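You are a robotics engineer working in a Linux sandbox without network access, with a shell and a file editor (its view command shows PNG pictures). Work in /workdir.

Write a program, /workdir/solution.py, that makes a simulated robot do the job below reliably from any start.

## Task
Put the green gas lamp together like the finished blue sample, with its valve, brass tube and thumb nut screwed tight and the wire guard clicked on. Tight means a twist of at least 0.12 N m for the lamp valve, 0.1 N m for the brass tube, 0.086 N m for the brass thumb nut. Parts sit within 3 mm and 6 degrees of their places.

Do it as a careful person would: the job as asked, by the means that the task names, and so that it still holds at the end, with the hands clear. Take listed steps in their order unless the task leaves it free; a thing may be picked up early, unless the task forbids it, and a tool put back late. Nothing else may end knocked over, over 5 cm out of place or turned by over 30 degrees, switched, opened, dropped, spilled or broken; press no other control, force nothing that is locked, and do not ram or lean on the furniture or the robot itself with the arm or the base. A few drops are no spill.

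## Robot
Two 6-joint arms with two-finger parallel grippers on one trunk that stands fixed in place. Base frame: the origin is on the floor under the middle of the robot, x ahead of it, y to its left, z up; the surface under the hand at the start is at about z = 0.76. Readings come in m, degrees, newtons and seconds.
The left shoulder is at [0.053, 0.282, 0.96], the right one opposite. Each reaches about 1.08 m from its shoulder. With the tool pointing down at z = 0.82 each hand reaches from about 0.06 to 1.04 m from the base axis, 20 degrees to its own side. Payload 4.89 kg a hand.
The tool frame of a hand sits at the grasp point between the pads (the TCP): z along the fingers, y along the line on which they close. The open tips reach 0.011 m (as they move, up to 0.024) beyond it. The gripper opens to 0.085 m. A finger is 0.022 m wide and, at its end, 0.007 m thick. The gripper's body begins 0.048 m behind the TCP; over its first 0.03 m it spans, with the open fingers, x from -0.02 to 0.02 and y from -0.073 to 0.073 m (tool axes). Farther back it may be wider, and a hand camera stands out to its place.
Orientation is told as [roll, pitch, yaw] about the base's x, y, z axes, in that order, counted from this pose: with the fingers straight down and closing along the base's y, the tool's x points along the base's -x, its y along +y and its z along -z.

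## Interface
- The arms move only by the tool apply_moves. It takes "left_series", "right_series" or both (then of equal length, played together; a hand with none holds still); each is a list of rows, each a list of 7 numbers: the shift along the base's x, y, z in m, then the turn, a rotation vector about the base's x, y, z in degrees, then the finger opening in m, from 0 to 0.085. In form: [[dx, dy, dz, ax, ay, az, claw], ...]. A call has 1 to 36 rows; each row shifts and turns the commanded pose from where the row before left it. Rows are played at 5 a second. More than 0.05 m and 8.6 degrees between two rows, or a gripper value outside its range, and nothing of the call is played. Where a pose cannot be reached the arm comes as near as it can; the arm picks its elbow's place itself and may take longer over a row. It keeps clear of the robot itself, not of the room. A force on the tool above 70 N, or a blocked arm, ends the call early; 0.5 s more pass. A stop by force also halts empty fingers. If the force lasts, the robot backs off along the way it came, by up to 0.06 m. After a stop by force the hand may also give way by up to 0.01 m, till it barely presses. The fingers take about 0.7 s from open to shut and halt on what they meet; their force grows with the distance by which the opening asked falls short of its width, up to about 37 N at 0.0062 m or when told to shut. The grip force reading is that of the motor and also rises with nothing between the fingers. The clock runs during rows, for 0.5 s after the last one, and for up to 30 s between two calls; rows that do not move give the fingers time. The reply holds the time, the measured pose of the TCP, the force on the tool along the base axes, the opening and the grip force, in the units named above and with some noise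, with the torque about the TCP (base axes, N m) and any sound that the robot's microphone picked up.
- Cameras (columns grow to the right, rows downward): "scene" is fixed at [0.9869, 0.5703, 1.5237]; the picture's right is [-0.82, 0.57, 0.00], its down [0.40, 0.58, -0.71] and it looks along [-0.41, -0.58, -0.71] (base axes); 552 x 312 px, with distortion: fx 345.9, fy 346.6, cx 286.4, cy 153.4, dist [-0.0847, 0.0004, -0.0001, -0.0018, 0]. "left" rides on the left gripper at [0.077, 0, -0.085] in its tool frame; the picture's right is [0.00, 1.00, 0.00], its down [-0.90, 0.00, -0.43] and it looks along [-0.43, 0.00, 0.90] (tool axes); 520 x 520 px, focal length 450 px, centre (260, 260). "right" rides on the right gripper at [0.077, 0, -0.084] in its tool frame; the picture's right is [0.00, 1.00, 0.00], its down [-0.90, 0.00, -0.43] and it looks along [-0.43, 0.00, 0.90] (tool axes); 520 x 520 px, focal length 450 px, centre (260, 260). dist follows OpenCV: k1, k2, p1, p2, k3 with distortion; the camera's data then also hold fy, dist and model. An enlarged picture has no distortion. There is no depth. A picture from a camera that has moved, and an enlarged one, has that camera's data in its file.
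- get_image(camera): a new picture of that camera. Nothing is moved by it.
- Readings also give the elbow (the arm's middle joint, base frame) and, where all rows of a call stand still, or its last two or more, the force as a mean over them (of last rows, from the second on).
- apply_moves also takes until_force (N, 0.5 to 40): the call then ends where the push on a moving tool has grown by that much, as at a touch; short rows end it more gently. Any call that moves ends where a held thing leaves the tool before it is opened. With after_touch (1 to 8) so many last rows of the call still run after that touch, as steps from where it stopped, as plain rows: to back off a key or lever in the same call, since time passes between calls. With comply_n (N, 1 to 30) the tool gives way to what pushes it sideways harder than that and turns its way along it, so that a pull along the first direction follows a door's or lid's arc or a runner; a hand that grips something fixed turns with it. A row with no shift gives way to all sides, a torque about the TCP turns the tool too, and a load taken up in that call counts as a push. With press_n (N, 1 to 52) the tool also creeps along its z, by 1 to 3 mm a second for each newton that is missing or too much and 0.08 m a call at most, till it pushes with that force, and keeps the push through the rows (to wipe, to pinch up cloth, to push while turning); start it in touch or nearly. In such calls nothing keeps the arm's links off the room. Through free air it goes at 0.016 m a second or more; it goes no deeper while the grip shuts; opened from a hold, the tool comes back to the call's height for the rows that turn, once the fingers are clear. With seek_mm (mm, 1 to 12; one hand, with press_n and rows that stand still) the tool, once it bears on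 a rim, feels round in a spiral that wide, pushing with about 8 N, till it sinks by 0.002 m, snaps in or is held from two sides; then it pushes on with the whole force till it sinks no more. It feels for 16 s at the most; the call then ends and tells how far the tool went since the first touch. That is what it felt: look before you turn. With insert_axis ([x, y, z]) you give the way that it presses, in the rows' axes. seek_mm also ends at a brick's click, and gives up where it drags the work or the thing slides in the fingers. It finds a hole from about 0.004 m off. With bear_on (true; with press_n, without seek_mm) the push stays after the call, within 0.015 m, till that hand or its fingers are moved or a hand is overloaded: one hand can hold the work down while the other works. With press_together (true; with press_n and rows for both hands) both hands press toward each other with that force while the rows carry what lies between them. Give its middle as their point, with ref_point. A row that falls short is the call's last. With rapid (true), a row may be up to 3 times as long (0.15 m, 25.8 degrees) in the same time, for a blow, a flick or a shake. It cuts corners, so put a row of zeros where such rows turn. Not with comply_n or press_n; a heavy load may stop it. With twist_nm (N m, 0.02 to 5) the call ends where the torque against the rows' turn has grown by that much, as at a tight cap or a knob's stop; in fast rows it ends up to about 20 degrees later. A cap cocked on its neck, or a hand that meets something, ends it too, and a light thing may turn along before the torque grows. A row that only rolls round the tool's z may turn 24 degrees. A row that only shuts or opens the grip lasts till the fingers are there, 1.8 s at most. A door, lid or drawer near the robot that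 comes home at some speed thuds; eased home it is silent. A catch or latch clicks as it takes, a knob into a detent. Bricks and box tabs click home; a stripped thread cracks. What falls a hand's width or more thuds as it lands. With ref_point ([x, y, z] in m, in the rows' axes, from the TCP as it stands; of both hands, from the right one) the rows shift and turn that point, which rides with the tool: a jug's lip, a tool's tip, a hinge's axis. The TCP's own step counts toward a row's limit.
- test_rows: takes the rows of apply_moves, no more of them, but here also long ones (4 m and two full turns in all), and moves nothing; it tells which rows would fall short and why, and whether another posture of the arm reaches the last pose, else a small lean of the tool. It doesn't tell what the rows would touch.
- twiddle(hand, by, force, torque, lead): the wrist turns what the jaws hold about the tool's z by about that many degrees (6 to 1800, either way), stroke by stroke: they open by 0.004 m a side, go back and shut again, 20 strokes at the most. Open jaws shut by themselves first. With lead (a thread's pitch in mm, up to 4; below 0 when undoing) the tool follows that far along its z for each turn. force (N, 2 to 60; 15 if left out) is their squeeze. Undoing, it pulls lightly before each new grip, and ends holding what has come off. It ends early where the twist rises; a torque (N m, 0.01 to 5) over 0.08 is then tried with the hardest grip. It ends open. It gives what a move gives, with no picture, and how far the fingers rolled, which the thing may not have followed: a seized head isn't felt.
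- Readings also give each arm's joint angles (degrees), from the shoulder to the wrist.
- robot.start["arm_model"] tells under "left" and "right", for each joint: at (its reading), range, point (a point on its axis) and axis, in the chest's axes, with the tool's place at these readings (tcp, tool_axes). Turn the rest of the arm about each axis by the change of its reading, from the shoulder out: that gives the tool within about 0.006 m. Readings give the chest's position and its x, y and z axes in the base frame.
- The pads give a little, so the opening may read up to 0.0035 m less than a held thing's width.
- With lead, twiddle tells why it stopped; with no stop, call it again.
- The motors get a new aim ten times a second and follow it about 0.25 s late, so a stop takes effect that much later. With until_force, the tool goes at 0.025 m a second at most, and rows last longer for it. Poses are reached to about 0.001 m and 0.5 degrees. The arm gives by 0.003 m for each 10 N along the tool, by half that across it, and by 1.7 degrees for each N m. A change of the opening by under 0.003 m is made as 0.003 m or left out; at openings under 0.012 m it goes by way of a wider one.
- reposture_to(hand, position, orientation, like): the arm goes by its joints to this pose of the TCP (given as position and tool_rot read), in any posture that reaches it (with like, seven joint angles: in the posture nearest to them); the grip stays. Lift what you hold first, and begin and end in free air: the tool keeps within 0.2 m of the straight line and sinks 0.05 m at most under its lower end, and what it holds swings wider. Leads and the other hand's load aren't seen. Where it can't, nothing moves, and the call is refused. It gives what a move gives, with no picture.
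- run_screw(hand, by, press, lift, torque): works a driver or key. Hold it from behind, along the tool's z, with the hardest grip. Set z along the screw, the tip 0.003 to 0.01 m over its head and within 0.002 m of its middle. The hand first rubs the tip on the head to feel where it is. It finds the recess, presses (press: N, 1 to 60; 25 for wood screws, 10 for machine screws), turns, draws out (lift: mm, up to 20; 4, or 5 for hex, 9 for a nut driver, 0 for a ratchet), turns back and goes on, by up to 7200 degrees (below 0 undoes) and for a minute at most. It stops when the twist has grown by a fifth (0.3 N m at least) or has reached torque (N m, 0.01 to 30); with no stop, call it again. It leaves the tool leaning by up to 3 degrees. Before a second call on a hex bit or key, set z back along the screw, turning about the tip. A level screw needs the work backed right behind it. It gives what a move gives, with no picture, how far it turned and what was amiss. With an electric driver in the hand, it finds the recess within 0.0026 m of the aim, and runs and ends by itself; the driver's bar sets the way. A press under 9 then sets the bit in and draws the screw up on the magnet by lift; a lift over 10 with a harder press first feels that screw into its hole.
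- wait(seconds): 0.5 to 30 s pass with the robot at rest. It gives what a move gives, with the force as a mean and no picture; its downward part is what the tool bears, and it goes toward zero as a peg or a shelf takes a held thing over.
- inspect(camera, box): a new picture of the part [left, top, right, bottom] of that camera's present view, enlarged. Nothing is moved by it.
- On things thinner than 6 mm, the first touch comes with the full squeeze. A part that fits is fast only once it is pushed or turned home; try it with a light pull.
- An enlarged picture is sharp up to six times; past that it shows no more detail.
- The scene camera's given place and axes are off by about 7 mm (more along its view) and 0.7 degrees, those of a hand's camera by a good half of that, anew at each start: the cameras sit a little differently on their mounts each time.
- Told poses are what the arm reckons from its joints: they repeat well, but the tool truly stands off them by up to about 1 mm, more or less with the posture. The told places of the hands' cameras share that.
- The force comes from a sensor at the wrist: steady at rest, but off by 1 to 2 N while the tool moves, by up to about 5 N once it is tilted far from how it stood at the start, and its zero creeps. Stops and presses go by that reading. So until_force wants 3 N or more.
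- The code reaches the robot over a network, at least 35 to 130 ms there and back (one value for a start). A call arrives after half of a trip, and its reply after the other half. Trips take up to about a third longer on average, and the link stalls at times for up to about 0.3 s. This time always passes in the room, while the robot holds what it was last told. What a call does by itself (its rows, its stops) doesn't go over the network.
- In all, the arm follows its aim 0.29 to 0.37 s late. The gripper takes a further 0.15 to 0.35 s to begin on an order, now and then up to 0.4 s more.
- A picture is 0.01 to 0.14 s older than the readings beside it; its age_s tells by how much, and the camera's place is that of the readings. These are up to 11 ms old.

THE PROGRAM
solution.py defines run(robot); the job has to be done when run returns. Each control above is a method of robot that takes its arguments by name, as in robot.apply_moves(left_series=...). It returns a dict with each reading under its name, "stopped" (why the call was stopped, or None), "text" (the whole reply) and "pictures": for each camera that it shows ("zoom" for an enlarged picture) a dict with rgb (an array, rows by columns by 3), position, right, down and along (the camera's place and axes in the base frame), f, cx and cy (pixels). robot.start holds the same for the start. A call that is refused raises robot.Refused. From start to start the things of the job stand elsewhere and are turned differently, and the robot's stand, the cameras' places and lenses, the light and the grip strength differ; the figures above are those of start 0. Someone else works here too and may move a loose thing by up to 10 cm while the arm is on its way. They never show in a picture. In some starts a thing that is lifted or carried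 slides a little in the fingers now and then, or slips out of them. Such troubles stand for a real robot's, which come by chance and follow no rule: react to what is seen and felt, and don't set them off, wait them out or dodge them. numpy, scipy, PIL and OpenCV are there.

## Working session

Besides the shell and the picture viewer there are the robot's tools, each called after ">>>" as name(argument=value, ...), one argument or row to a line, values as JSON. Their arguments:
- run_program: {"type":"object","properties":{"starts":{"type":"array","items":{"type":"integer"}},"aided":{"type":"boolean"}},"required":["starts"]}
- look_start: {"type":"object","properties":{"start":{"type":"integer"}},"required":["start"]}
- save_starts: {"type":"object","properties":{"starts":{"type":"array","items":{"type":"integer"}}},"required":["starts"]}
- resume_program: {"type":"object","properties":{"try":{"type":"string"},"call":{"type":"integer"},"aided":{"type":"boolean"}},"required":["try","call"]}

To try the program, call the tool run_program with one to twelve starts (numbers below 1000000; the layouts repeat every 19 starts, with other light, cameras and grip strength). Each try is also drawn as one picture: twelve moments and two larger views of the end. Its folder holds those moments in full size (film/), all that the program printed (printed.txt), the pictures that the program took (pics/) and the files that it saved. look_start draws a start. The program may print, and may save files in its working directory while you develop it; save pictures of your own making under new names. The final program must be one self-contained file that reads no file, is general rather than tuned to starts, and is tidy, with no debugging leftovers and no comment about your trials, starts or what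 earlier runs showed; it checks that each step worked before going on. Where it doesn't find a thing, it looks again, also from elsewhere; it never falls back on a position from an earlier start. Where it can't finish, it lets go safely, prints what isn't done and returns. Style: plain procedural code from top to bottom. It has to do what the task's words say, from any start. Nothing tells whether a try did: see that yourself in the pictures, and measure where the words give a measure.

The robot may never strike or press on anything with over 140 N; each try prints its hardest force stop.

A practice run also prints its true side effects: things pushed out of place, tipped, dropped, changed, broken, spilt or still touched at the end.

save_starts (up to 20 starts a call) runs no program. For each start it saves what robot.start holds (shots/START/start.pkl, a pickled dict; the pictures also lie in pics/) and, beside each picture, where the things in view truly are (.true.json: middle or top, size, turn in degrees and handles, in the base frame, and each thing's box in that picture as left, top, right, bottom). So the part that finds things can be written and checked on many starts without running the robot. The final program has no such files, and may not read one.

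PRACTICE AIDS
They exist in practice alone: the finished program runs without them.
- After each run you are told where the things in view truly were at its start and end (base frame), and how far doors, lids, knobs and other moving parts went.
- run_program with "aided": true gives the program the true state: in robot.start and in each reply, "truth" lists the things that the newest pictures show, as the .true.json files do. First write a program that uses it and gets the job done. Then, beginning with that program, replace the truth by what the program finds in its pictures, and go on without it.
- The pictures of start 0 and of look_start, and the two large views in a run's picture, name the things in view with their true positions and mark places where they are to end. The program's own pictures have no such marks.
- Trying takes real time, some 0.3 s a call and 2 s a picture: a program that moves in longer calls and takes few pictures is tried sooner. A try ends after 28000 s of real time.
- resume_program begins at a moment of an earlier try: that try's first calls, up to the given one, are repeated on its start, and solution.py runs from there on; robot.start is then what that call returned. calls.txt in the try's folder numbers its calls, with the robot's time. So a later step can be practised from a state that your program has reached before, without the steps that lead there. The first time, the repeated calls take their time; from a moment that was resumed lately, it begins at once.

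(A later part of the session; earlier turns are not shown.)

```bash
cd /workdir && cat src/60_handle* src/70_survey*
```

```text
# ---------------------------------------------------------------- ways to take hold of a part
# A grasp is (width, the part's pose in the tool frame).

# Standing: width, and height of the finger tips over the part's foot (mm).
TOP_GRIPS = dict(cartridge=(10.4, 97.3), valve=(32, 10), holder=(56.3, 5), tube=(17, 12.5), burner=(22, 2.5),
                 mantle=(20.7, 5), glass=(50, 44), guard=(17.8, 86), hood=(22, 11.5), nut=(21.7, 2.5))
# Lying: width, the pads' least distance from the foot, their depth under the axis (mm), and the
# range of the hand's slant toward the part's top (degrees).
SIDE_GRIPS = dict(valve=[(32, 3, 13, -40, 55)], tube=[(17, 3, 6, -40, 55)], burner=[(22, 2, 6, -40, 30)],
                  mantle=[(20.7, 3, 7, -40, 55), (20.7, 17, 7, -40, 20)], glass=[(50, 15, 15, -40, 40), (50, 45, 15, -40, 40)],
                  guard=[(17.8, 82.5, 11, 20, 30), (17.8, 82.5, 16, 40, 55), (64, 2, 16, -40, 30)],
                  nut=[(21.7, 2, 8.5, -40, 30)])
# Lying, by the two ends: length and the pads' depth under the axis (mm).
END_GRIPS = dict(valve=(43, 13), tube=(35, 6), burner=(21, 8.5), mantle=(33, 7), nut=(13, 8.5))
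# Upside down: width, and the height over the table at which the part is that wide (mm).
UPSET_GRIPS = dict(holder=(64.9, 13.5), hood=(75.9, 19.7), nut=(21.7, 10))
FRAIL = ("mantle", "glass")
TOPPLE = (-65, 45)  # to turn a part over, the hand takes it with the first lean and lets go with the second
SPARE = 0.014  # by how much the fingers open wider than the part


def top_grasps(name, pose, leans=(0,)):
    size, height = np.array(TOP_GRIPS[name]) * MM
    yaws = np.arange(-180, 180, 15)
    if name == "valve":
        yaws = np.degrees(np.arctan2(pose[1][1, 0], pose[1][0, 0])) + np.array([0, 15, -15, 180, 165, 195])
    for lean in leans:
        for yaw in yaws:
            axes = tool_axes(yaw, lean)
            tip = pose[0] + UP * height
            if lean:
                lower = axes[:, 0] * -np.sign(axes[2, 0])
                tip = tip + unit(lower * [1, 1, 0]) * min(0.3 * size, 0.006) - lower * PAD
            yield size, compose(invert((tip - axes[:, 2] * tip_length(size), axes)), pose)


def side_grasps(name, pose, slants):
    along = pose[1][:, 2]
    across = unit(cross(UP, along))
    over = cross(along, across)
    knob = max(abs(across @ pose[1][:, 0]) * 28.5 + abs(over @ pose[1][:, 0]) * 7.5 - 16, 0) if name == "valve" else 0
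    aside = across * np.sign(across @ pose[1][:, 0]) * knob / 2 * MM
    for slant in slants:
        sine, cosine = np.sin(np.radians(slant)), np.cos(np.radians(slant))
        z = -along * sine - over * cosine
        for size, start, depth, least, most in SIDE_GRIPS.get(name, []):
            tip = pose[0] + aside + along * (start * MM + PAD * cosine) + over * (PAD * abs(sine) - depth * MM)
            for y in (across, -across) if least <= slant <= most else ():
                at = tip - z * tip_length((size + knob) * MM), np.stack([cross(y, z), y, z], 1)
                yield (size + knob) * MM, compose(invert(at), pose)


def pinch(pose, point, axes, size, depth):
    """The grasp that has point well inside the pads, whose lowest corner is depth under it."""
    lower = axes[:, 0] * -np.sign(axes[2, 0].round(3))
    margin = depth / (-axes[2, 2] - lower[2])
    tip = point + axes[:, 2] * margin + lower * (min(margin, PAD) - PAD)
    return size, compose(invert((tip - axes[:, 2] * tip_length(size), axes)), pose)


def end_grasps(name, pose):
    size, depth = np.array(END_GRIPS[name]) * MM
    yaw = np.degrees(np.arctan2(pose[1][1, 2], pose[1][0, 2]))
    return [pinch(pose, pose[0] + pose[1][:, 2] * size / 2, tool_axes(yaw + side, lean), size, depth)
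            for side in (-90, 90) for lean in (-45, -30, -15, 0, 15, 30, 45, 55)]


def upset_grasps(name, pose, leans):
    size, height = np.array(UPSET_GRIPS[name]) * MM
    return [pinch(pose, np.append(pose[0][:2], TABLE + height), tool_axes(yaw, lean), size, height - 0.003)
            for yaw in range(-180, 180, 15) for lean in leans]


def any_grasps(name, pose):
    if is_upset(pose):
        return upset_grasps(name, pose, (20, 0, -20, -40, TOPPLE[0]))
    if is_lying(pose):
        return list(side_grasps(name, pose, (-40, -20, 0, 20, 30, 40, 50))) + (end_grasps(name, pose) if name in END_GRIPS else [])
    return list(top_grasps(name, pose, (0, 10, 20, 30)))


def tool_for(pose, held):
    """Where the tool is when the part that it holds is at pose."""
    return compose(pose, invert(held))


def backed(pose, by):
    return shifted(pose, -pose[1][:, 2] * by)


def way_in(pose):
    """Poses on the last stretch of the tool's way to pose, its two ends first."""
    return [backed(pose, by) for by in (0, 0.07, 0.056, 0.042, 0.028, 0.014)]


def strain(hand, pose):
    """A small cost (as m of room) for postures near the joints' ends."""
    joints = joints_for(hand, pose)
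    spare = np.minimum(joints - LIMITS[:, 0], LIMITS[:, 1] - joints)
    return 0.004 * np.exp(-spare / 20).sum() + 2e-5 * abs(joints[5])


def sight(hand, pose, point, around):
    """The least room (m) between the posts and the camera's line of sight to a point."""
    eye = compose(pose, now.mount[hand])[0]
    return distances(point + np.linspace(0.15, 1, 10)[:, None] * (eye - point), around).min()


def viewpoints(point, lean, distance, screens):
    """(hand, yaw, pose) from where a hand's camera has the point in the middle of its picture, the easiest first."""
    around, options = posts(), []
    for hand, yaw in product(SIDE, range(-180, 180, 10)):
        axes = tool_axes(yaw, lean)
        at = point - axes @ (now.mount[hand][0] + now.mount[hand][1][:, 2] * distance), axes
        if clearance(hand, at, 0.085, around) > 0.02 and sight(hand, at, point, screens) > 0.02:
            options.append((now.chance.uniform(0, 0.003 * now.setbacks) - strain(hand, at) - 0.005 * now.parked[hand], hand, yaw, at))
    return [option[1:] for option in best_first(options)]


def ease_of(hand, grasp, pose, around):
    """How easily a hand comes to a part at pose or leaves it there, as m of room; None if it can't."""
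    at, room = tool_for(pose, grasp[1]), 0.02
    for other in way_in(at) + [shifted(at, UP * 0.04)]:
        room = min(room, clearance(hand, other, grasp[0] + SPARE, around))
        if room < 0.005:
            return None
    seen = sight(hand, shifted(backed(at, 0.06), -at[1][:, 0] * 0.04), at[0] + at[1][:, 2] * 0.015, around)
    return (room - strain(hand, at) - 0.3 * max(0.02 - seen, 0) - 0.006 * np.hypot(*at[1][:2, 2])
            + now.chance.uniform(0, 0.003 * min(now.setbacks, 3)))


def ranked(grasps, pose, around):
    """(ease, hand, grasp) for all that have room, the best first."""
    found = [(ease_of(hand, grasp, pose, around), hand, grasp) for grasp in grasps for hand in SIDE]
    return best_first(entry for entry in found if entry[0] is not None)


# ---------------------------------------------------------------- looking closely

KEYED = ("valve", "guard")  # parts that show how they are turned about their own axis
ROUND = dict(cartridge="nipple", valve="neck", guard="boss")  # pieces that look the same however the part is turned


def level_frame(pose):
    """Axes along and across a lying part, and up."""
    along = unit(pose[1][:, 2] * [1, 1, 0]) if is_lying(pose) else EX
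    return np.stack([along, cross(UP, along), UP], 1)


def slack_of(name, pose):
    """How a part that rests on the table can be off, in its level frame."""
    keyed = 8 * (name in KEYED)
    return (3, 3, 0.3, keyed, 0.5, 5) if is_lying(pose) else (3, 3, 0.3, 0, 0, keyed)


def turned_about(name, pose, axis, degrees):
    """The pose turned about the part's middle."""
    axes = turn(axis, degrees) @ pose[1]
    return middle_of(name, pose) - axes[:, 2] * MIDDLE[name], axes


def flipped(name, pose):
    """The pose of a part that rests in the same place with its two ends changed over."""
    if is_lying(pose):
        return turned_about(name, pose, pose[1][:, 0], 180)
    return pose[0] + pose[1][:, 2] * UPSET[name] * MM, pose[1] @ turn(EX, 180)


def fit_resting(view, name, pose, radius):
    """The pose of a part that is within radius of pose, at its height and turned a little, and how well it matches."""
    yaws = range(-15, 16, 3) if is_lying(pose) else range(-30, 31, 6) if name in KEYED else [0]
    starts = slides(view, name, [turned_about(name, pose, UP, yaw) for yaw in yaws], radius)
    found, match = best_of(refine([view], name, start, slack_of(name, start), level_frame(start)) for start, _ in starts[:4])
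    return shifted(found, UP * (middle_of(name, pose) - middle_of(name, found))[2]), match


def fit_closely(view, name, pose, radius):
    """Like fit_resting, but the part may also be the other way round, and the valve's knob anywhere."""
    found, match = fit_resting(view, name, pose, radius)
    if name in (END_GRIPS if is_lying(pose) else UPSET) and pose[0][2] < TABLE + 0.04:
        reverse, rival = fit_resting(view, name, flipped(name, found), radius)
        if rival > match + (-0.04 if is_upset(pose) else 0.04):
            found, match = reverse, rival
    if name == "valve":
        spun = slides(view, name, [turned_about(name, found, found[1][:, 2], spin) for spin in range(0, 360, 8)], 0.003)
        found, match = best_of([(found, match + 0.02)] + [fit_resting(view, name, start, 0.003) for start, _ in spun[:2]])
    return found, match


def measure(hand, name, pose, radius=0.01):
    """The exact pose of a part that is near pose, from an enlarged picture."""
    if name == "cartridge":
        return measure(hand, "nipple", pose, radius)
    found, match = fit_closely(close_view(hand, name, pose, radius), name, pose, radius)
    if match < (0.35 if name in now.built else 0.5):
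        raise Setback(f"the {name} doesn't show where it was")
    return found


def match_at(view, name, pose):
    """How well a part's outline matches the picture within 3 mm of pose."""
    middle = middle_of(name, pose)
    starts = [pose] + [start for start, _ in slides(view, name, [pose], 0.003, unit(middle - view["at"]))]
    found, match = best_of(refine([view], name, start, (1, 1, 2, 2, 2, 0)) for start in starts)
    return match * (np.linalg.norm(middle_of(name, found) - middle) < 0.003)


def shows_at(hand, name, pose):
    mark = ROUND.get(name, name) if not is_lying(pose) else name
    return match_at(close_view(hand, mark, pose), mark, pose) > 0.4


def look_pose(hand, pose, opening):
    """The pose shifted so that the camera looks more nearly along the fingers at what is under them."""
    around = posts()
    for by in (0.055, 0.04, 0.02):
        aside = shifted(pose, -pose[1][:, 0] * by)
        room = min(clearance(hand, between(pose, aside, share), opening, around) for share in (0.5, 1))
        if room > 0.006 and tip_height(aside, opening) > 0.01:
            return aside
    return pose


def holds(hand):
    return width(hand) > now.claw[hand] + 0.0015


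def check_hold(hand):
    """Measures how the part sits in the fingers, where it may have slid down; tells whether it shows there."""
    name, held = now.load[hand]
    if not holds(hand):
        raise Setback(f"the {name} has left the fingers")
    expected = compose(tool(hand), held)
    view = close_view(hand, name, shifted(expected, -UP * 0.004), 0.01)
    ray, frame = unit(middle_of(name, expected) - view["at"]), view["tool"][1]
    spin = (0.7, 1.5, 6 * (name in KEYED)) if abs(held[1][2, 2]) > 0.98 else (3, 3, 3)
    start, _ = slides(view, name, [expected], 0.003, ray)[0]
    pose, match = refine([view], name, start, (1.5, 1, 0.3, *spin), frame, prior=expected)
    lower = [shifted(expected, -UP * drop * MM) for drop in (1.5, 3, 5, 7, 9, 12, 15, 18, 21, 24, 28)]
    fits = [refine([view], name, start, (1.5, 1, 3, 2, 6, max(spin[2], 1)), frame, (2, 1.5, 1, 1, 0.6, 0.4, 0.3, 0.3), prior)
            for start, prior in slides(view, name, lower, 0.005, ray)[:4]]
    pose, match = best_of(fits + [(pose, match + 0.05)])
    if match > 0.45:
        now.load[hand] = name, compose(invert(view["tool"]), pose)
    return match > 0.45


# ---------------------------------------------------------------- picking up and setting down

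def come_to(hand, name, at, back):
    """Brings the open fingers round a part, along the tool's axis."""
    glide(hand, line(now.aim[hand], backed(at, back), 0.02) + line(backed(at, back), backed(at, min(back, 0.04)), 0.01))
    if feel(hand, at, 5, 0.004) and np.linalg.norm(tool(hand)[0] - at[0]) > 2.5 * MM:
        raise Setback(f"the fingers met something on their way to the {name}")


def grip(hand, name, size):
    set_claw(hand, size - 0.005 if name in FRAIL else 0)
    if not -0.0035 < width(hand) - size < 0.002:
        raise Setback(f"the fingers shut to {width(hand) / MM:.0f} mm on the {name}")


def pick(hand, name, grasp):
    """Looks closely and takes the part; tells False, with the hand empty, if the grasp doesn't suit how it really lies."""
    size, held = grasp
    back, planned = 0.07 if name in ("glass", "guard") else 0.06, now.things[name]
    travel(hand, look_pose(hand, backed(tool_for(planned, held), back), size + SPARE), size + SPARE)
    pose = now.things[name] = measure(hand, name, planned)
    at = tool_for(pose, held)
    room = min(clearance(hand, other, size + SPARE, posts(name)) for other in way_in(at))
    if room < 0.002 or np.linalg.norm(turn_between(planned[1], pose[1])) > 35 or abs(at[1][2, 1]) > 0.12:
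        return False
    come_to(hand, name, at, back)
    if not shows_at(hand, name, pose):
        raise Setback(f"the {name} isn't between the fingers")
    grip(hand, name, size)
    place, axes = compose(invert(tool(hand)), pose)
    now.load[hand], now.taken = (name, (np.array([place[0], held[0][1], place[2]]), axes)), now.things.pop(name)
    move(hand, shifted(now.aim[hand], UP * (0.009 if name == "cartridge" else 0.03)), 0.006)
    return True


def let_go(hand, back=0.06):
    now.load[hand] = None
    set_claw(hand, width(hand) + SPARE)
    move(hand, backed(now.aim[hand], back), 0.012)


def lower_and_let_go(hand):
    """Puts down a part right where it is, however it hangs in the fingers."""
    feel(hand, shifted(now.aim[hand], -UP * max(tip_height(now.aim[hand], width(hand) + SPARE) - 0.003, 0)), 4)
    let_go(hand)


def set_down(hand, pose):
    name = now.load[hand][0]

    def tool_at(height):
        return shifted(tool_for(pose, now.load[hand][1]), UP * height)

    if name == "cartridge":
        move(hand, tool_at(0.009), 0.008)
    else:
        travel(hand, tool_at(0.035))
        if check_hold(hand):
            glide(hand, line(now.aim[hand], tool_at(0.012), 0.006), until_force=10)
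    if not feel(hand, tool_at(-0.012), 4, 0.0012):
        lower_and_let_go(hand)
        raise Setback(f"the {name} didn't touch the table where it should have")
    if name != "cartridge" and tool(hand)[0][2] > tool_at(0.008)[0][2] and check_hold(hand) and tool(hand)[0][2] > tool_at(0.008)[0][2]:
        now.clutter.append((*pose[0][:2], 0.05, TABLE + 0.01))
        raise Setback(f"the {name} met something on its way to the table")
    now.things[name] = pose
    let_go(hand)
    if name == "cartridge":
        now.things[name] = measure(hand, name, pose)
    elif 20 < tilt_of(pose) < 80:
        survey()
    elif not shows_at(hand, name, pose):
        raise Setback(f"the {name} hasn't stayed where it was put")


# ---------------------------------------------------------------- the survey and the cameras' calibration

def look_closer(views, name):
    """Takes enlarged pictures of the likeliest places for a part that the wide ones leave in doubt."""
    known = posts("clutter")
    for score, _, pose in best_first(candidates(views, name))[:6]:
        middle = middle_of(name, pose)
        if score < 0.4 or inset(middle) < 0 or reach_to(middle) > 1.0 or distances(middle[None], known)[0] == 0:
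            continue
        for hand, _, at in viewpoints(middle, 10, 0.3, known)[:1]:
            travel(hand, at, 0.085)
            found, match = fit_closely(close_view(hand, name, pose, 0.012), name, pose, 0.012)
            if match > 0.6:
                now.things[name] = found
                now.clutter = find_clutter(views, now.things)
                return


def survey():
    """Looks over the table from above with both hands, and from more places while something is missing."""
    wanted = ["sample", "cartridge"] + [name for name in ORDER if name not in now.built]
    views = []
    for attempt in range(3):
        for hand in sorted(SIDE, key=lambda hand: now.parked[hand]):
            for x, y in ((0.66, 0.11), (0.66, 0.33)):
                dx, dy, yaw = now.chance.uniform(-1, 1, 3) * [0.05, 0.08, 25] * (attempt + now.setbacks > 1 or attempt > 0)
                travel(hand, (np.array([x + dx, SIDE[hand] * y + dy, 1.15]), tool_axes(yaw, 6)), 0.085)
                views.append(wide_view(hand))
                views[-1]["hues"] = hues_of(views[-1])
        now.table = find_table(views)
        now.things = locate(views, wanted)
        now.clutter = find_clutter(views, now.things)
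        for name in wanted[2:]:
            if name not in now.things and "cartridge" in now.things:
                look_closer(views, name)
        if all(name in now.things for name in wanted[1:]):
            break
    pose_of("cartridge")


def pose_of(name):
    if name not in now.things:
        raise Setback(f"the {name} isn't found")
    return now.things[name]


def touch_table(hand):
    """Finds the table's height in this arm's own reckoning."""
    grid, around = cells(0.02).reshape(-1, 3), posts()
    grid = grid[[inset(at) > 0.04 for at in grid]]
    merits = np.minimum(distances(grid, around), 0.06) - 0.1 * np.hypot(grid[:, 0] - 0.72, grid[:, 1] - 0.1 * SIDE[hand])
    poses = ((at + UP * tip_length(0.02), tool_axes(yaw)) for at in grid[np.argsort(-merits)] for yaw in (0, 45, -45))
    pose = next((pose for pose in poses if all(clearance(hand, backed(pose, by), 0.02, around) > 0.02 for by in (0, 0.04))), None)
    if pose is None:
        raise Setback("no free place on the table")
    travel(hand, backed(pose, 0.04), 0.02)
    if not feel(hand, backed(pose, -0.02), 3.5, 0.002):
        raise Setback("the fingers didn't touch the table")
    if tool(hand)[0][2] - pose[0][2] > 0.008:
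        raise Setback("the fingers met something on their way to the table")
    move(hand, backed(now.aim[hand], 0.004))
    feel(hand, backed(now.aim[hand], -0.008), 3.5, 0.0005)
    now.rise[hand] += tool(hand)[0][2] - pose[0][2]
    now.aim[hand] = tool(hand)
    move(hand, backed(pose, 0.05))


# From where a hand looks at a part to calibrate its camera: offset (m) and yaw.
LOOKS = [(0, 0, 0.19, 0), (0, 0, 0.07, 0), (0, 0, 0.07, 80), (0, 0, 0.19, 80), (0, 0.06, 0.13, 0), (-0.045, 0, 0.11, 0),
         (0.06, 0, 0.11, 0), (0, -0.06, 0.13, 0), (0, 0, 0.19, -80), (0, 0, 0.07, -80)]


def looks_at(hand, name):
    at, around = middle_of(name, now.things[name]), posts(name)
    poses = [(now.things[name][0] + offset, tool_axes(yaw)) for *offset, yaw in LOOKS]
    return [pose for pose in poses if clearance(hand, pose, 0.085, around) > 0.018 and sight(hand, pose, at, around) > 0.012]


def sighting(view, name, pose, radius):
    """The part's middle in the camera's own axes, with its distance taken from its size; None if it doesn't match."""
    ray = unit(middle_of(name, pose) - view["at"])
    start, _ = slides(view, name, [shifted(pose, ray * depth) for depth in np.linspace(-0.6, 0.6, 7) * radius], radius, ray)[0]
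    found, match = refine([view], name, start, (3, 3, 6, 0, 0, 0), view["axes"], (1.5, 1.5, 1, 1, 0.6, 0.4, 0.3, 0.3))
    return (middle_of(name, found) - view["at"]) @ view["axes"] if match > 0.5 else None


def calibrate(hand):
    """Finds how the camera sits on the hand, from pictures of one standing part from many sides."""
    standing = [name for name in ("holder", "hood", "burner", "nut") if name in now.things and tilt_of(now.things[name]) < 20]
    if not standing:
        raise Setback("no part stands where the cameras can be calibrated on it")
    touch_table(hand)
    name = max(standing, key=lambda name: len(looks_at(hand, name)) + now.chance.uniform(0, 3 * now.setbacks))
    first, height, sights = now.mount[hand], middle_of(name, now.things[name])[2], []

    def mount_for(guess):
        return compose(first, (guess[:3], Rotation.from_rotvec(guess[3:6]).as_matrix()))

    def errors(guess):
        found = [guess[:3] / 0.04, guess[3:6] / 0.07]
        for at, seen in sights:
            eye, axes = compose(at, mount_for(guess))
            local = (np.append(guess[6:], height) - eye) @ axes
            found.append(np.append(local[:2] - seen[:2] * local[2] / seen[2], 0.04 * (local[2] - seen[2])) / MM)
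        return np.concatenate(found)

    guess = np.r_[np.zeros(6), now.things[name][0][:2]]
    for pose in looks_at(hand, name):
        travel(hand, pose, 0.085)
        radius = 0.016 if len(sights) < 4 else 0.008
        view = close_view(hand, name, now.things[name], radius)
        seen = sighting(view, name, now.things[name], radius)
        if seen is not None:
            sights.append((view["tool"], seen))
            guess = least_squares(errors, guess, x_scale=MM, loss="soft_l1", f_scale=0.3).x
            now.mount[hand], now.things[name] = mount_for(guess), (np.append(guess[6:], TABLE), np.eye(3))
    if len(sights) < 6 or np.abs(errors(guess)[6:]).mean() > 0.3:
        now.mount[hand] = first
        raise Setback(f"the {hand} camera's pictures of the {name} don't agree")
    now.calibrated[hand] = True
```

```bash
cd /workdir && cat src/75_plan* src/85_mantle* src/90_run*
```

```text
# ---------------------------------------------------------------- arranging the parts on the table

STAND = 0.095  # the radius that the cartridge's feet take up


def loose_parts():
    return [name for name in ORDER if name in now.things and name not in now.built]


def lamp_before(name):
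    """Posts for the lamp at the work spot, as it will be when this part's turn comes."""
    parts = ["cartridge"] + ORDER[:ORDER.index(name)]
    return [post for part in parts for post in posts_of(part, (now.spot + UP * SEAT[part], now.things["cartridge"][1]))]


def lane_to(spot):
    """Posts for the room that the cartridge needs on its way to spot."""
    start, axes = now.things["cartridge"]
    low = np.array([post for post in posts_of("cartridge", (start, axes)) if post[3] < TABLE + 0.03])
    steps = np.linspace(0, spot - start, int(gap(spot, start) / 0.012) + 1)[1:]
    return np.vstack([low + [*step[:2], 0, 0] for step in steps] + [(*spot[:2], STAND, TABLE)])


def room_beside(found, lane):
    """The least level distance between two sets of posts."""
    found = np.array(found)
    return (distances(np.c_[found[:, :2], np.zeros(len(found))], lane) - found[:, 2]).min()


def in_the_way(spot):
    lane = lane_to(spot)
    return [name for name in loose_parts() if room_beside(posts_of(name, now.things[name]), lane) < 0.005]


def choose_spot():
    """Where to build the lamp: both hands reach down on it there, and little has to be cleared away."""
    start, fixed = now.things["cartridge"][0], posts("cartridge", *ORDER)
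    fixed, best = fixed[(fixed[:, 3] > TABLE + 0.015) | (fixed[:, 0] > 2)], None
    for spot in [start] + [at for at in cells(0.01).reshape(-1, 3) if inset(at) > 0.07 and abs(at[1]) < 0.2 and at[0] < 0.85]:
        if min(joints_for(hand, (spot + UP * 0.35, tool_axes(0)))[2] for hand in SIDE) < LIMITS[2, 0] + 2:
            continue
        cost = 0.5 * len(in_the_way(spot)) + 60 * max(0.135 - distances(spot[None] + UP * 0.05, fixed)[0], 0)
        if spot is not start:
            cost += 1 + 3 * gap(spot, start) + 20 * max(0.1 - inset(spot), 0) + 300 * max(0.008 - room_beside(fixed, lane_to(spot)), 0)
        if best is None or cost < best[0]:
            best = cost, spot
    if best is None:
        raise Setback("no place to build the lamp")
    return best[1]


def free_spots(name, near):
    """(cost, place) for some places where the part can be put down, well apart from one another."""
    size = max(r for r, _ in STEPS[name]) * MM + 0.012 * (name == "valve")
    grid = cells(0.015).reshape(-1, 3)
    grid = grid[[inset(at) > size + 0.02 and abs(at[1]) < 0.5 and reach_to(at) < 0.87 for at in grid]]
    room = distances(grid, np.vstack([posts(name), lane_to(now.spot)])) - size
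    costs = 0.3 * np.maximum(0.06 - room, 0) + 0.02 * np.hypot(*(grid - near).T[:2]) + 0.1 * np.maximum(0.07 - np.array([inset(at) for at in grid]), 0)
    chosen = []
    for index in np.argsort(costs):
        if room[index] > 0.012 and len(chosen) < 16 and all(gap(grid[index], at) > 0.05 for _, at in chosen):
            chosen.append((costs[index], grid[index]))
    return chosen


def on_table(name, axes):
    """The pose with these axes in which the part touches the table, with its middle over the origin."""
    lowest = np.vstack(hull_of(SHAPES[name], (np.zeros(3), axes)))[:, 2].min()
    return -UP * lowest - axes[:, 2] * [1, 1, 0] * MIDDLE[name], axes


def moves_of(name, pose, options, righting):
    """(hand, grasp, where the part is let go, how it then rests), the best first. If righting, it comes to
    stand; one that is upside down is leant so far over that it falls on its foot. Else it rests as it did."""
    around, toppling, usable, plans = posts(name), righting and is_upset(pose), [], {}
    barred = np.vstack([around, lane_to(now.spot)])
    for ease, hand, grasp in options:
        rest = on_table(name, tool_axes(0, TOPPLE[1]) @ grasp[1][1] if toppling else np.eye(3) if righting else pose[1])
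        if tool_for(rest, grasp[1])[1][2, 2] < -0.2 and (tilt_of(rest) < 75 or not righting):
            usable.append((ease, hand, grasp, rest))
    spots = free_spots(name, middle_of(name, pose)) if usable else []
    for (ease, hand, grasp, rest), (cost, spot), yaw in product(usable[:12], spots, range(0, 360, 30)):
        target = compose((spot, turn(UP, yaw)), rest)
        there = ease_of(hand, grasp, target, around)
        if there is not None and room_beside(posts_of(name, target), barred) > 0.008:
            outcome = (spot, np.eye(3)) if toppling else target
            kind = *spot, yaw * (name in KEYED or is_lying(outcome))
            plans.setdefault(kind, []).append((min(ease, there) + 0.3 * (ease + there) - cost, hand, grasp, target, outcome))
    return [plan[1:] for plan in best_first(best_first(alike)[0] for alike in plans.values())]


def is_handy(name, pose):
    """Whether the part can be taken on from there when its turn comes: straight down, or to be stood up."""
    around = np.vstack([posts(name, "cartridge"), lamp_before(name)])
    if tilt_of(pose) < 20:
        return any((ease_of(hand, grasp, pose, around) or 0) > 0.004 for grasp in top_grasps(name, pose) for hand in SIDE)
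    grasps = upset_grasps(name, pose, TOPPLE[:1]) if is_upset(pose) else side_grasps(name, pose, (30, 40, 50))
    options = [option for option in ranked(grasps, pose, around) if option[0] > 0.004]
    return any(is_handy(name, outcome) for *_, outcome in moves_of(name, pose, options[:3], True))


def best_move(name, pose, options):
    """(hand, grasp, where to let go) that leaves the part standing, or else resting in a better place; None if there is none."""
    for righting in (True, False) if tilt_of(pose) > 20 else (True,):
        for hand, grasp, target, outcome in moves_of(name, pose, options, righting):
            if is_handy(name, outcome):
                return hand, grasp, target
    return None


def plan_move(name, *without):
    pose = now.things[name]
    return best_move(name, pose, ranked(any_grasps(name, pose), pose, posts(name, *without)))


def pushers(name, way, length):
    """(room, hand, start, end) for some ways to push the part that far along the table with shut fingers."""
    middle, own = middle_of(name, now.things[name]), np.array(posts_of(name, now.things[name]))
    rear = middle - way * ((middle[:2] - own[:, :2]) @ way[:2] + own[:, 2]).max()
    everything, others = posts(), posts(name)
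    for hand, (yaw, toward, lean, apart) in product(SIDE, now.chance.uniform([0, 0, 0, 0.008], [360, 360, 55, 0.03], (300, 4))):
        axes = turn(heading(toward), lean) @ tool_axes(yaw)
        start = rear - way * apart - axes[:, 2] * tip_length(0), axes
        start = shifted(start, UP * (0.002 - tip_height(start, 0)))
        end, room = shifted(start, way * (length + apart - 0.008)), 0.01
        for pose, around in [(backed(start, by), everything) for by in (0, 0.03, 0.06)] + [(at, others) for at in line(start, end, 0.03)]:
            room = min(room, clearance(hand, pose, 0, around)) if room > 0.002 else room
        if room > 0.002:
            yield room - strain(hand, start) - 0.006 * np.sin(np.radians(lean)), hand, start, end


def outcome_of_push(pose, way, length):
    """How a push shifts a part. One that lies rolls across its axis till the fingers slide off it, unless it is pushed end on."""
    along, across, _ = level_frame(pose).T
    if not is_lying(pose) or abs(way @ across) < 0.25:
        return way * length
    return across * (way @ across) * min(length, 0.03 / max(abs(way @ along), 0.01))


def plan_push(name):
    """(hand, start, end) of a push after which the part can be taken, or at least lies nearer; None if there is none."""
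    pose, around, options = now.things[name], posts(name), []
    own, middle = np.array(posts_of(name, pose)), middle_of(name, pose)
    for angle, length in product(range(0, 360, 20), (0.04, 0.07, 0.1)):
        way = level_frame(pose) @ heading(angle + 10)
        by = outcome_of_push(pose, way, length)
        lane = np.vstack([own + [*by[:2] * share, 0, 0] for share in np.linspace(0.2, 1, 9)])
        moved, edge = shifted(pose, by), inset(middle + by)
        if room_beside(lane, around) < min(room_beside(own, around), 0.004) - 0.003 or edge < 0.02:
            continue
        grasps = ranked(any_grasps(name, moved)[::1 if is_lying(pose) else 5], moved, around)
        if len(grasps) > 1 or reach_to(middle + by) < max(reach_to(middle) - 0.02, 0.8):
            merit = min(len(grasps), 10) + 50 * min(room_beside(posts_of(name, moved), around), 0.06) + 200 * min(edge, 0.06)
            options.append((merit - 20 * length + now.chance.uniform(0, 2), way, length))
    return next((plan[1:] for _, way, length in best_first(options) for plan in best_first(pushers(name, way, length))), None)


def push(hand, name, start, end):
    travel(hand, backed(start, 0.06), 0.004)
    come_to(hand, name, start, 0.06)
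    feel(hand, end, 6, 0.003)
    move(hand, between(now.aim[hand], start, 0.1))
    move(hand, backed(now.aim[hand], 0.04), 0.01)
    survey()


def relocate(name):
    """Moves a part to a handy place. If it is hemmed in, a neighbour is moved instead, or it is pushed out."""
    own = np.array(posts_of(name, now.things[name]))
    near = [part for part in loose_parts() if part != name and room_beside(posts_of(part, now.things[part]), own) < 0.05]
    part, plan = name, plan_move(name)
    if not plan and near and plan_move(name, *near):
        near.sort(key=lambda part: room_beside(posts_of(part, now.things[part]), own))
        part, plan = next(((part, plan) for part, plan in zip(near, map(plan_move, near)) if plan), (name, None))
    if plan:
        if pick(plan[0], part, plan[1]):
            set_down(plan[0], plan[2])
        return
    plan = plan_push(name)
    if not plan:
        raise Setback(f"no way to move the {name}")
    push(plan[0], name, *plan[1:])


def bring_cartridge():
    now.spot = choose_spot()
    for _ in range(10):
        if in_the_way(now.spot):
            relocate(in_the_way(now.spot)[0])
    if in_the_way(now.spot):
        raise Setback("the cartridge's way doesn't get clear")
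    pose, around = now.things["cartridge"], posts("cartridge")
    if gap(pose[0], now.spot) == 0:
        return
    target = now.spot, pose[1]
    for _, hand, grasp in ranked(any_grasps("cartridge", pose), pose, around):
        if all(ease_of(hand, grasp, between(pose, target, share), around) for share in (0.25, 0.5, 0.75, 1)):
            if not pick(hand, "cartridge", grasp):
                continue
            set_down(hand, target)
            now.spot = now.things["cartridge"][0]
            return
    raise Setback("no way to carry the cartridge")


def make_room(name):
    """Moves a part away while that is easy, if the growing lamp would come to bar the way to it."""
    for _ in range(4):
        pose, around = pose_of(name), np.vstack([posts("cartridge", *ORDER), lamp_before(name)])
        if any((ease_of(hand, grasp, pose, around) or 0) > 0.003 for grasp in any_grasps(name, pose) for hand in SIDE):
            return
        relocate(name)


def fetch(name):
    """Gets the part upright into a hand that points straight down; gives that hand."""
    for _ in range(8):
        pose = pose_of(name)
        options = ranked(top_grasps(name, pose), pose, posts(name)) if tilt_of(pose) < 20 else []
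        if not options:
            relocate(name)
        elif pick(options[0][1], name, options[0][2]):
            return options[0][1]
    raise Setback(f"the {name} doesn't come to stand where a hand can take it")


# ---------------------------------------------------------------- the last look at the lamp
# The mantle only rests on the burner and is so light that it can hop half off and lean on the glass.

def side_views():
    """Enlarged pictures of the mantle from two sides, under the hood and through the glass."""
    views, yaws = [], []
    for hand, yaw, at in viewpoints(middle_of("mantle", seat_of("mantle")), 45, 0.23, posts(*now.built)):
        if len(views) < 2 and all(abs(heading(yaw) @ heading(other)) < 0.6 for other in yaws):
            travel(hand, at)
            views.append(close_view(hand, "mantle", seat_of("mantle"), 0.016))
            yaws.append(yaw)
    return views


def lean_of_mantle():
    """The level direction in which the mantle leans; None if it sits straight."""
    views, seat = side_views(), seat_of("mantle")
    leans = [(way, shifted(turned_about("mantle", seat, cross(UP, way), tilt), (way * tilt / 4 + UP * 3.5) * MM))
             for way in map(heading, range(0, 360, 20)) for tilt in (26, 36)]
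    match, way = best_first((sum(match_at(view, "mantle", pose) for view in views) / 2, way) for way, pose in [(None, seat)] + leans)[0]
    if match < 0.3:
        raise Setback("the mantle doesn't show on the burner")
    return way


def rock_lamp(way, degrees):
    """Tips the lamp a little by its nut and lets it rock back between the opened fingers."""
    hand = reach_round("nut", TOP_GRIPS["nut"][1] * MM)
    foot, axes = now.things["cartridge"]
    edge = foot + way * max([0.057] + [0.09 * axes @ heading(angle) @ way for angle in FEET])
    along, across = way @ now.aim[hand][1][:, :2]
    square = np.clip(np.degrees(np.arctan(across / along)), -free_turn(hand, -1), free_turn(hand, 1))
    move(hand, screwed(now.aim[hand], square))
    grip(hand, "nut", TOP_GRIPS["nut"][0] * MM)
    move(hand, compose((edge, turn(cross(UP, way), degrees)), shifted(now.aim[hand], -edge)), 0.004)
    let_go(hand)


def look_lamp_over():
    """Presses the guard home again if it has popped. A mantle that leans drops back on its seat when the lamp rocks."""
    for degrees in (2, 2, 3, 3, 3):
        way = lean_of_mantle()
        if way is None and now.clicked:
            return
        if way is not None:
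            rock_lamp(way, degrees)
        mount("nut")
    raise Setback("the mantle leans on the glass" if now.clicked else "the guard doesn't stay clicked on")


# ---------------------------------------------------------------- the job

TRIES = 6
TROUBLES = (Setback, LookupError, ValueError, cv2.error)  # the last three come of pictures that no fit can be made of


def retreat(hand):
    """Draws the hand back from whatever it is at; it lets go first unless it carries something."""
    now.aim[hand] = tool(hand)
    if now.load[hand] and not holds(hand):
        now.load[hand] = None
    if not now.load[hand] and holds(hand):
        set_claw(hand, width(hand) + SPARE)
    if now.load[hand] and now.load[hand][0] == "cartridge":
        feel(hand, shifted(now.aim[hand], -UP * 0.02), 4, 0.0012)
        now.things["cartridge"] = compose(tool(hand), now.load[hand][1])
        let_go(hand)
    way = UP if now.load[hand] else -now.aim[hand][1][:, 2]
    pose, around = now.aim[hand], posts()
    for _ in range(14):
        higher = shifted(pose, way * 0.01)
        if clearance(hand, pose, width(hand), around, now.load[hand]) > 0.01 and pose[0][2] > TABLE + 0.06:
            break
        pose = higher if joints_for(hand, higher)[2] > 5 else pose
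    move(hand, pose, 0.006)


def empty_hands():
    """Brings the hands into the clear, and what they carry down onto the table."""
    for hand in SIDE:
        if now.parked[hand]:
            continue
        retreat(hand)
        if now.load[hand]:
            name, held = now.load[hand]
            plan = best_move(name, now.taken, [(0.02, hand, (width(hand), held))])
            set_down(hand, plan[2] if plan else now.taken)


def put_hands_away():
    for hand in SIDE:
        if now.load[hand]:
            lower_and_let_go(hand)
        if not now.parked[hand]:
            park(hand)


def persist(step, *arguments):
    """Does a step; after a setback it empties the hands, looks over the table anew and tries again."""
    for now.setbacks in range(TRIES):
        try:
            if now.setbacks:
                empty_hands()
            if now.setbacks and step is not survey:
                survey()
            return step(*arguments)
        except TROUBLES as setback:
            print(f"Setback: {setback}.")
    raise Setback("too many setbacks")


def begin(robot):
    now.robot, now.reading, now.chance, now.setbacks = robot, robot.start, np.random.default_rng(0), 0
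    now.things, now.clutter, now.built, now.table, now.spot = {}, [], ["cartridge"], (0.3, 1.2, -0.8, 0.8), None
    now.offered, now.proud, now.clicked = None, 0.0, False
    now.rise, now.load = dict.fromkeys(SIDE, 0.0), dict.fromkeys(SIDE)
    now.parked, now.calibrated = dict.fromkeys(SIDE, False), dict.fromkeys(SIDE, False)
    now.aim, now.claw, now.mount = {hand: tool(hand) for hand in SIDE}, dict.fromkeys(SIDE, 0.085), {}
    for hand in SIDE:
        picture = robot.start["pictures"][hand]
        axes = Rotation.from_matrix(np.stack([picture["right"], picture["down"], picture["along"]], 1)).as_matrix()
        now.mount[hand] = compose(invert(tool(hand)), (np.array(picture["position"]), axes))


def run(robot):
    begin(robot)
    to_do = list(ORDER)
    try:
        persist(survey)
        for hand in sorted(SIDE, key=lambda hand: now.parked[hand]):
            persist(calibrate, hand)
        persist(survey)
        persist(bring_cartridge)
        for name in ORDER:
            persist(make_room, name)
        for name in ORDER:
            persist(mount, name)
            to_do.remove(name)
        to_do.append("the last check of mantle and guard")
        persist(look_lamp_over)
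        to_do.clear()
    except Setback as setback:
        print(f"Giving up: {setback}.")
    for step in (empty_hands, put_hands_away):
        try:
            step()
        except TROUBLES as setback:
            print(f"Setback while clearing the hands: {setback}.")
    print("Not done: " + ", ".join(to_do) + "." if to_do else "The lamp is put together.")
```

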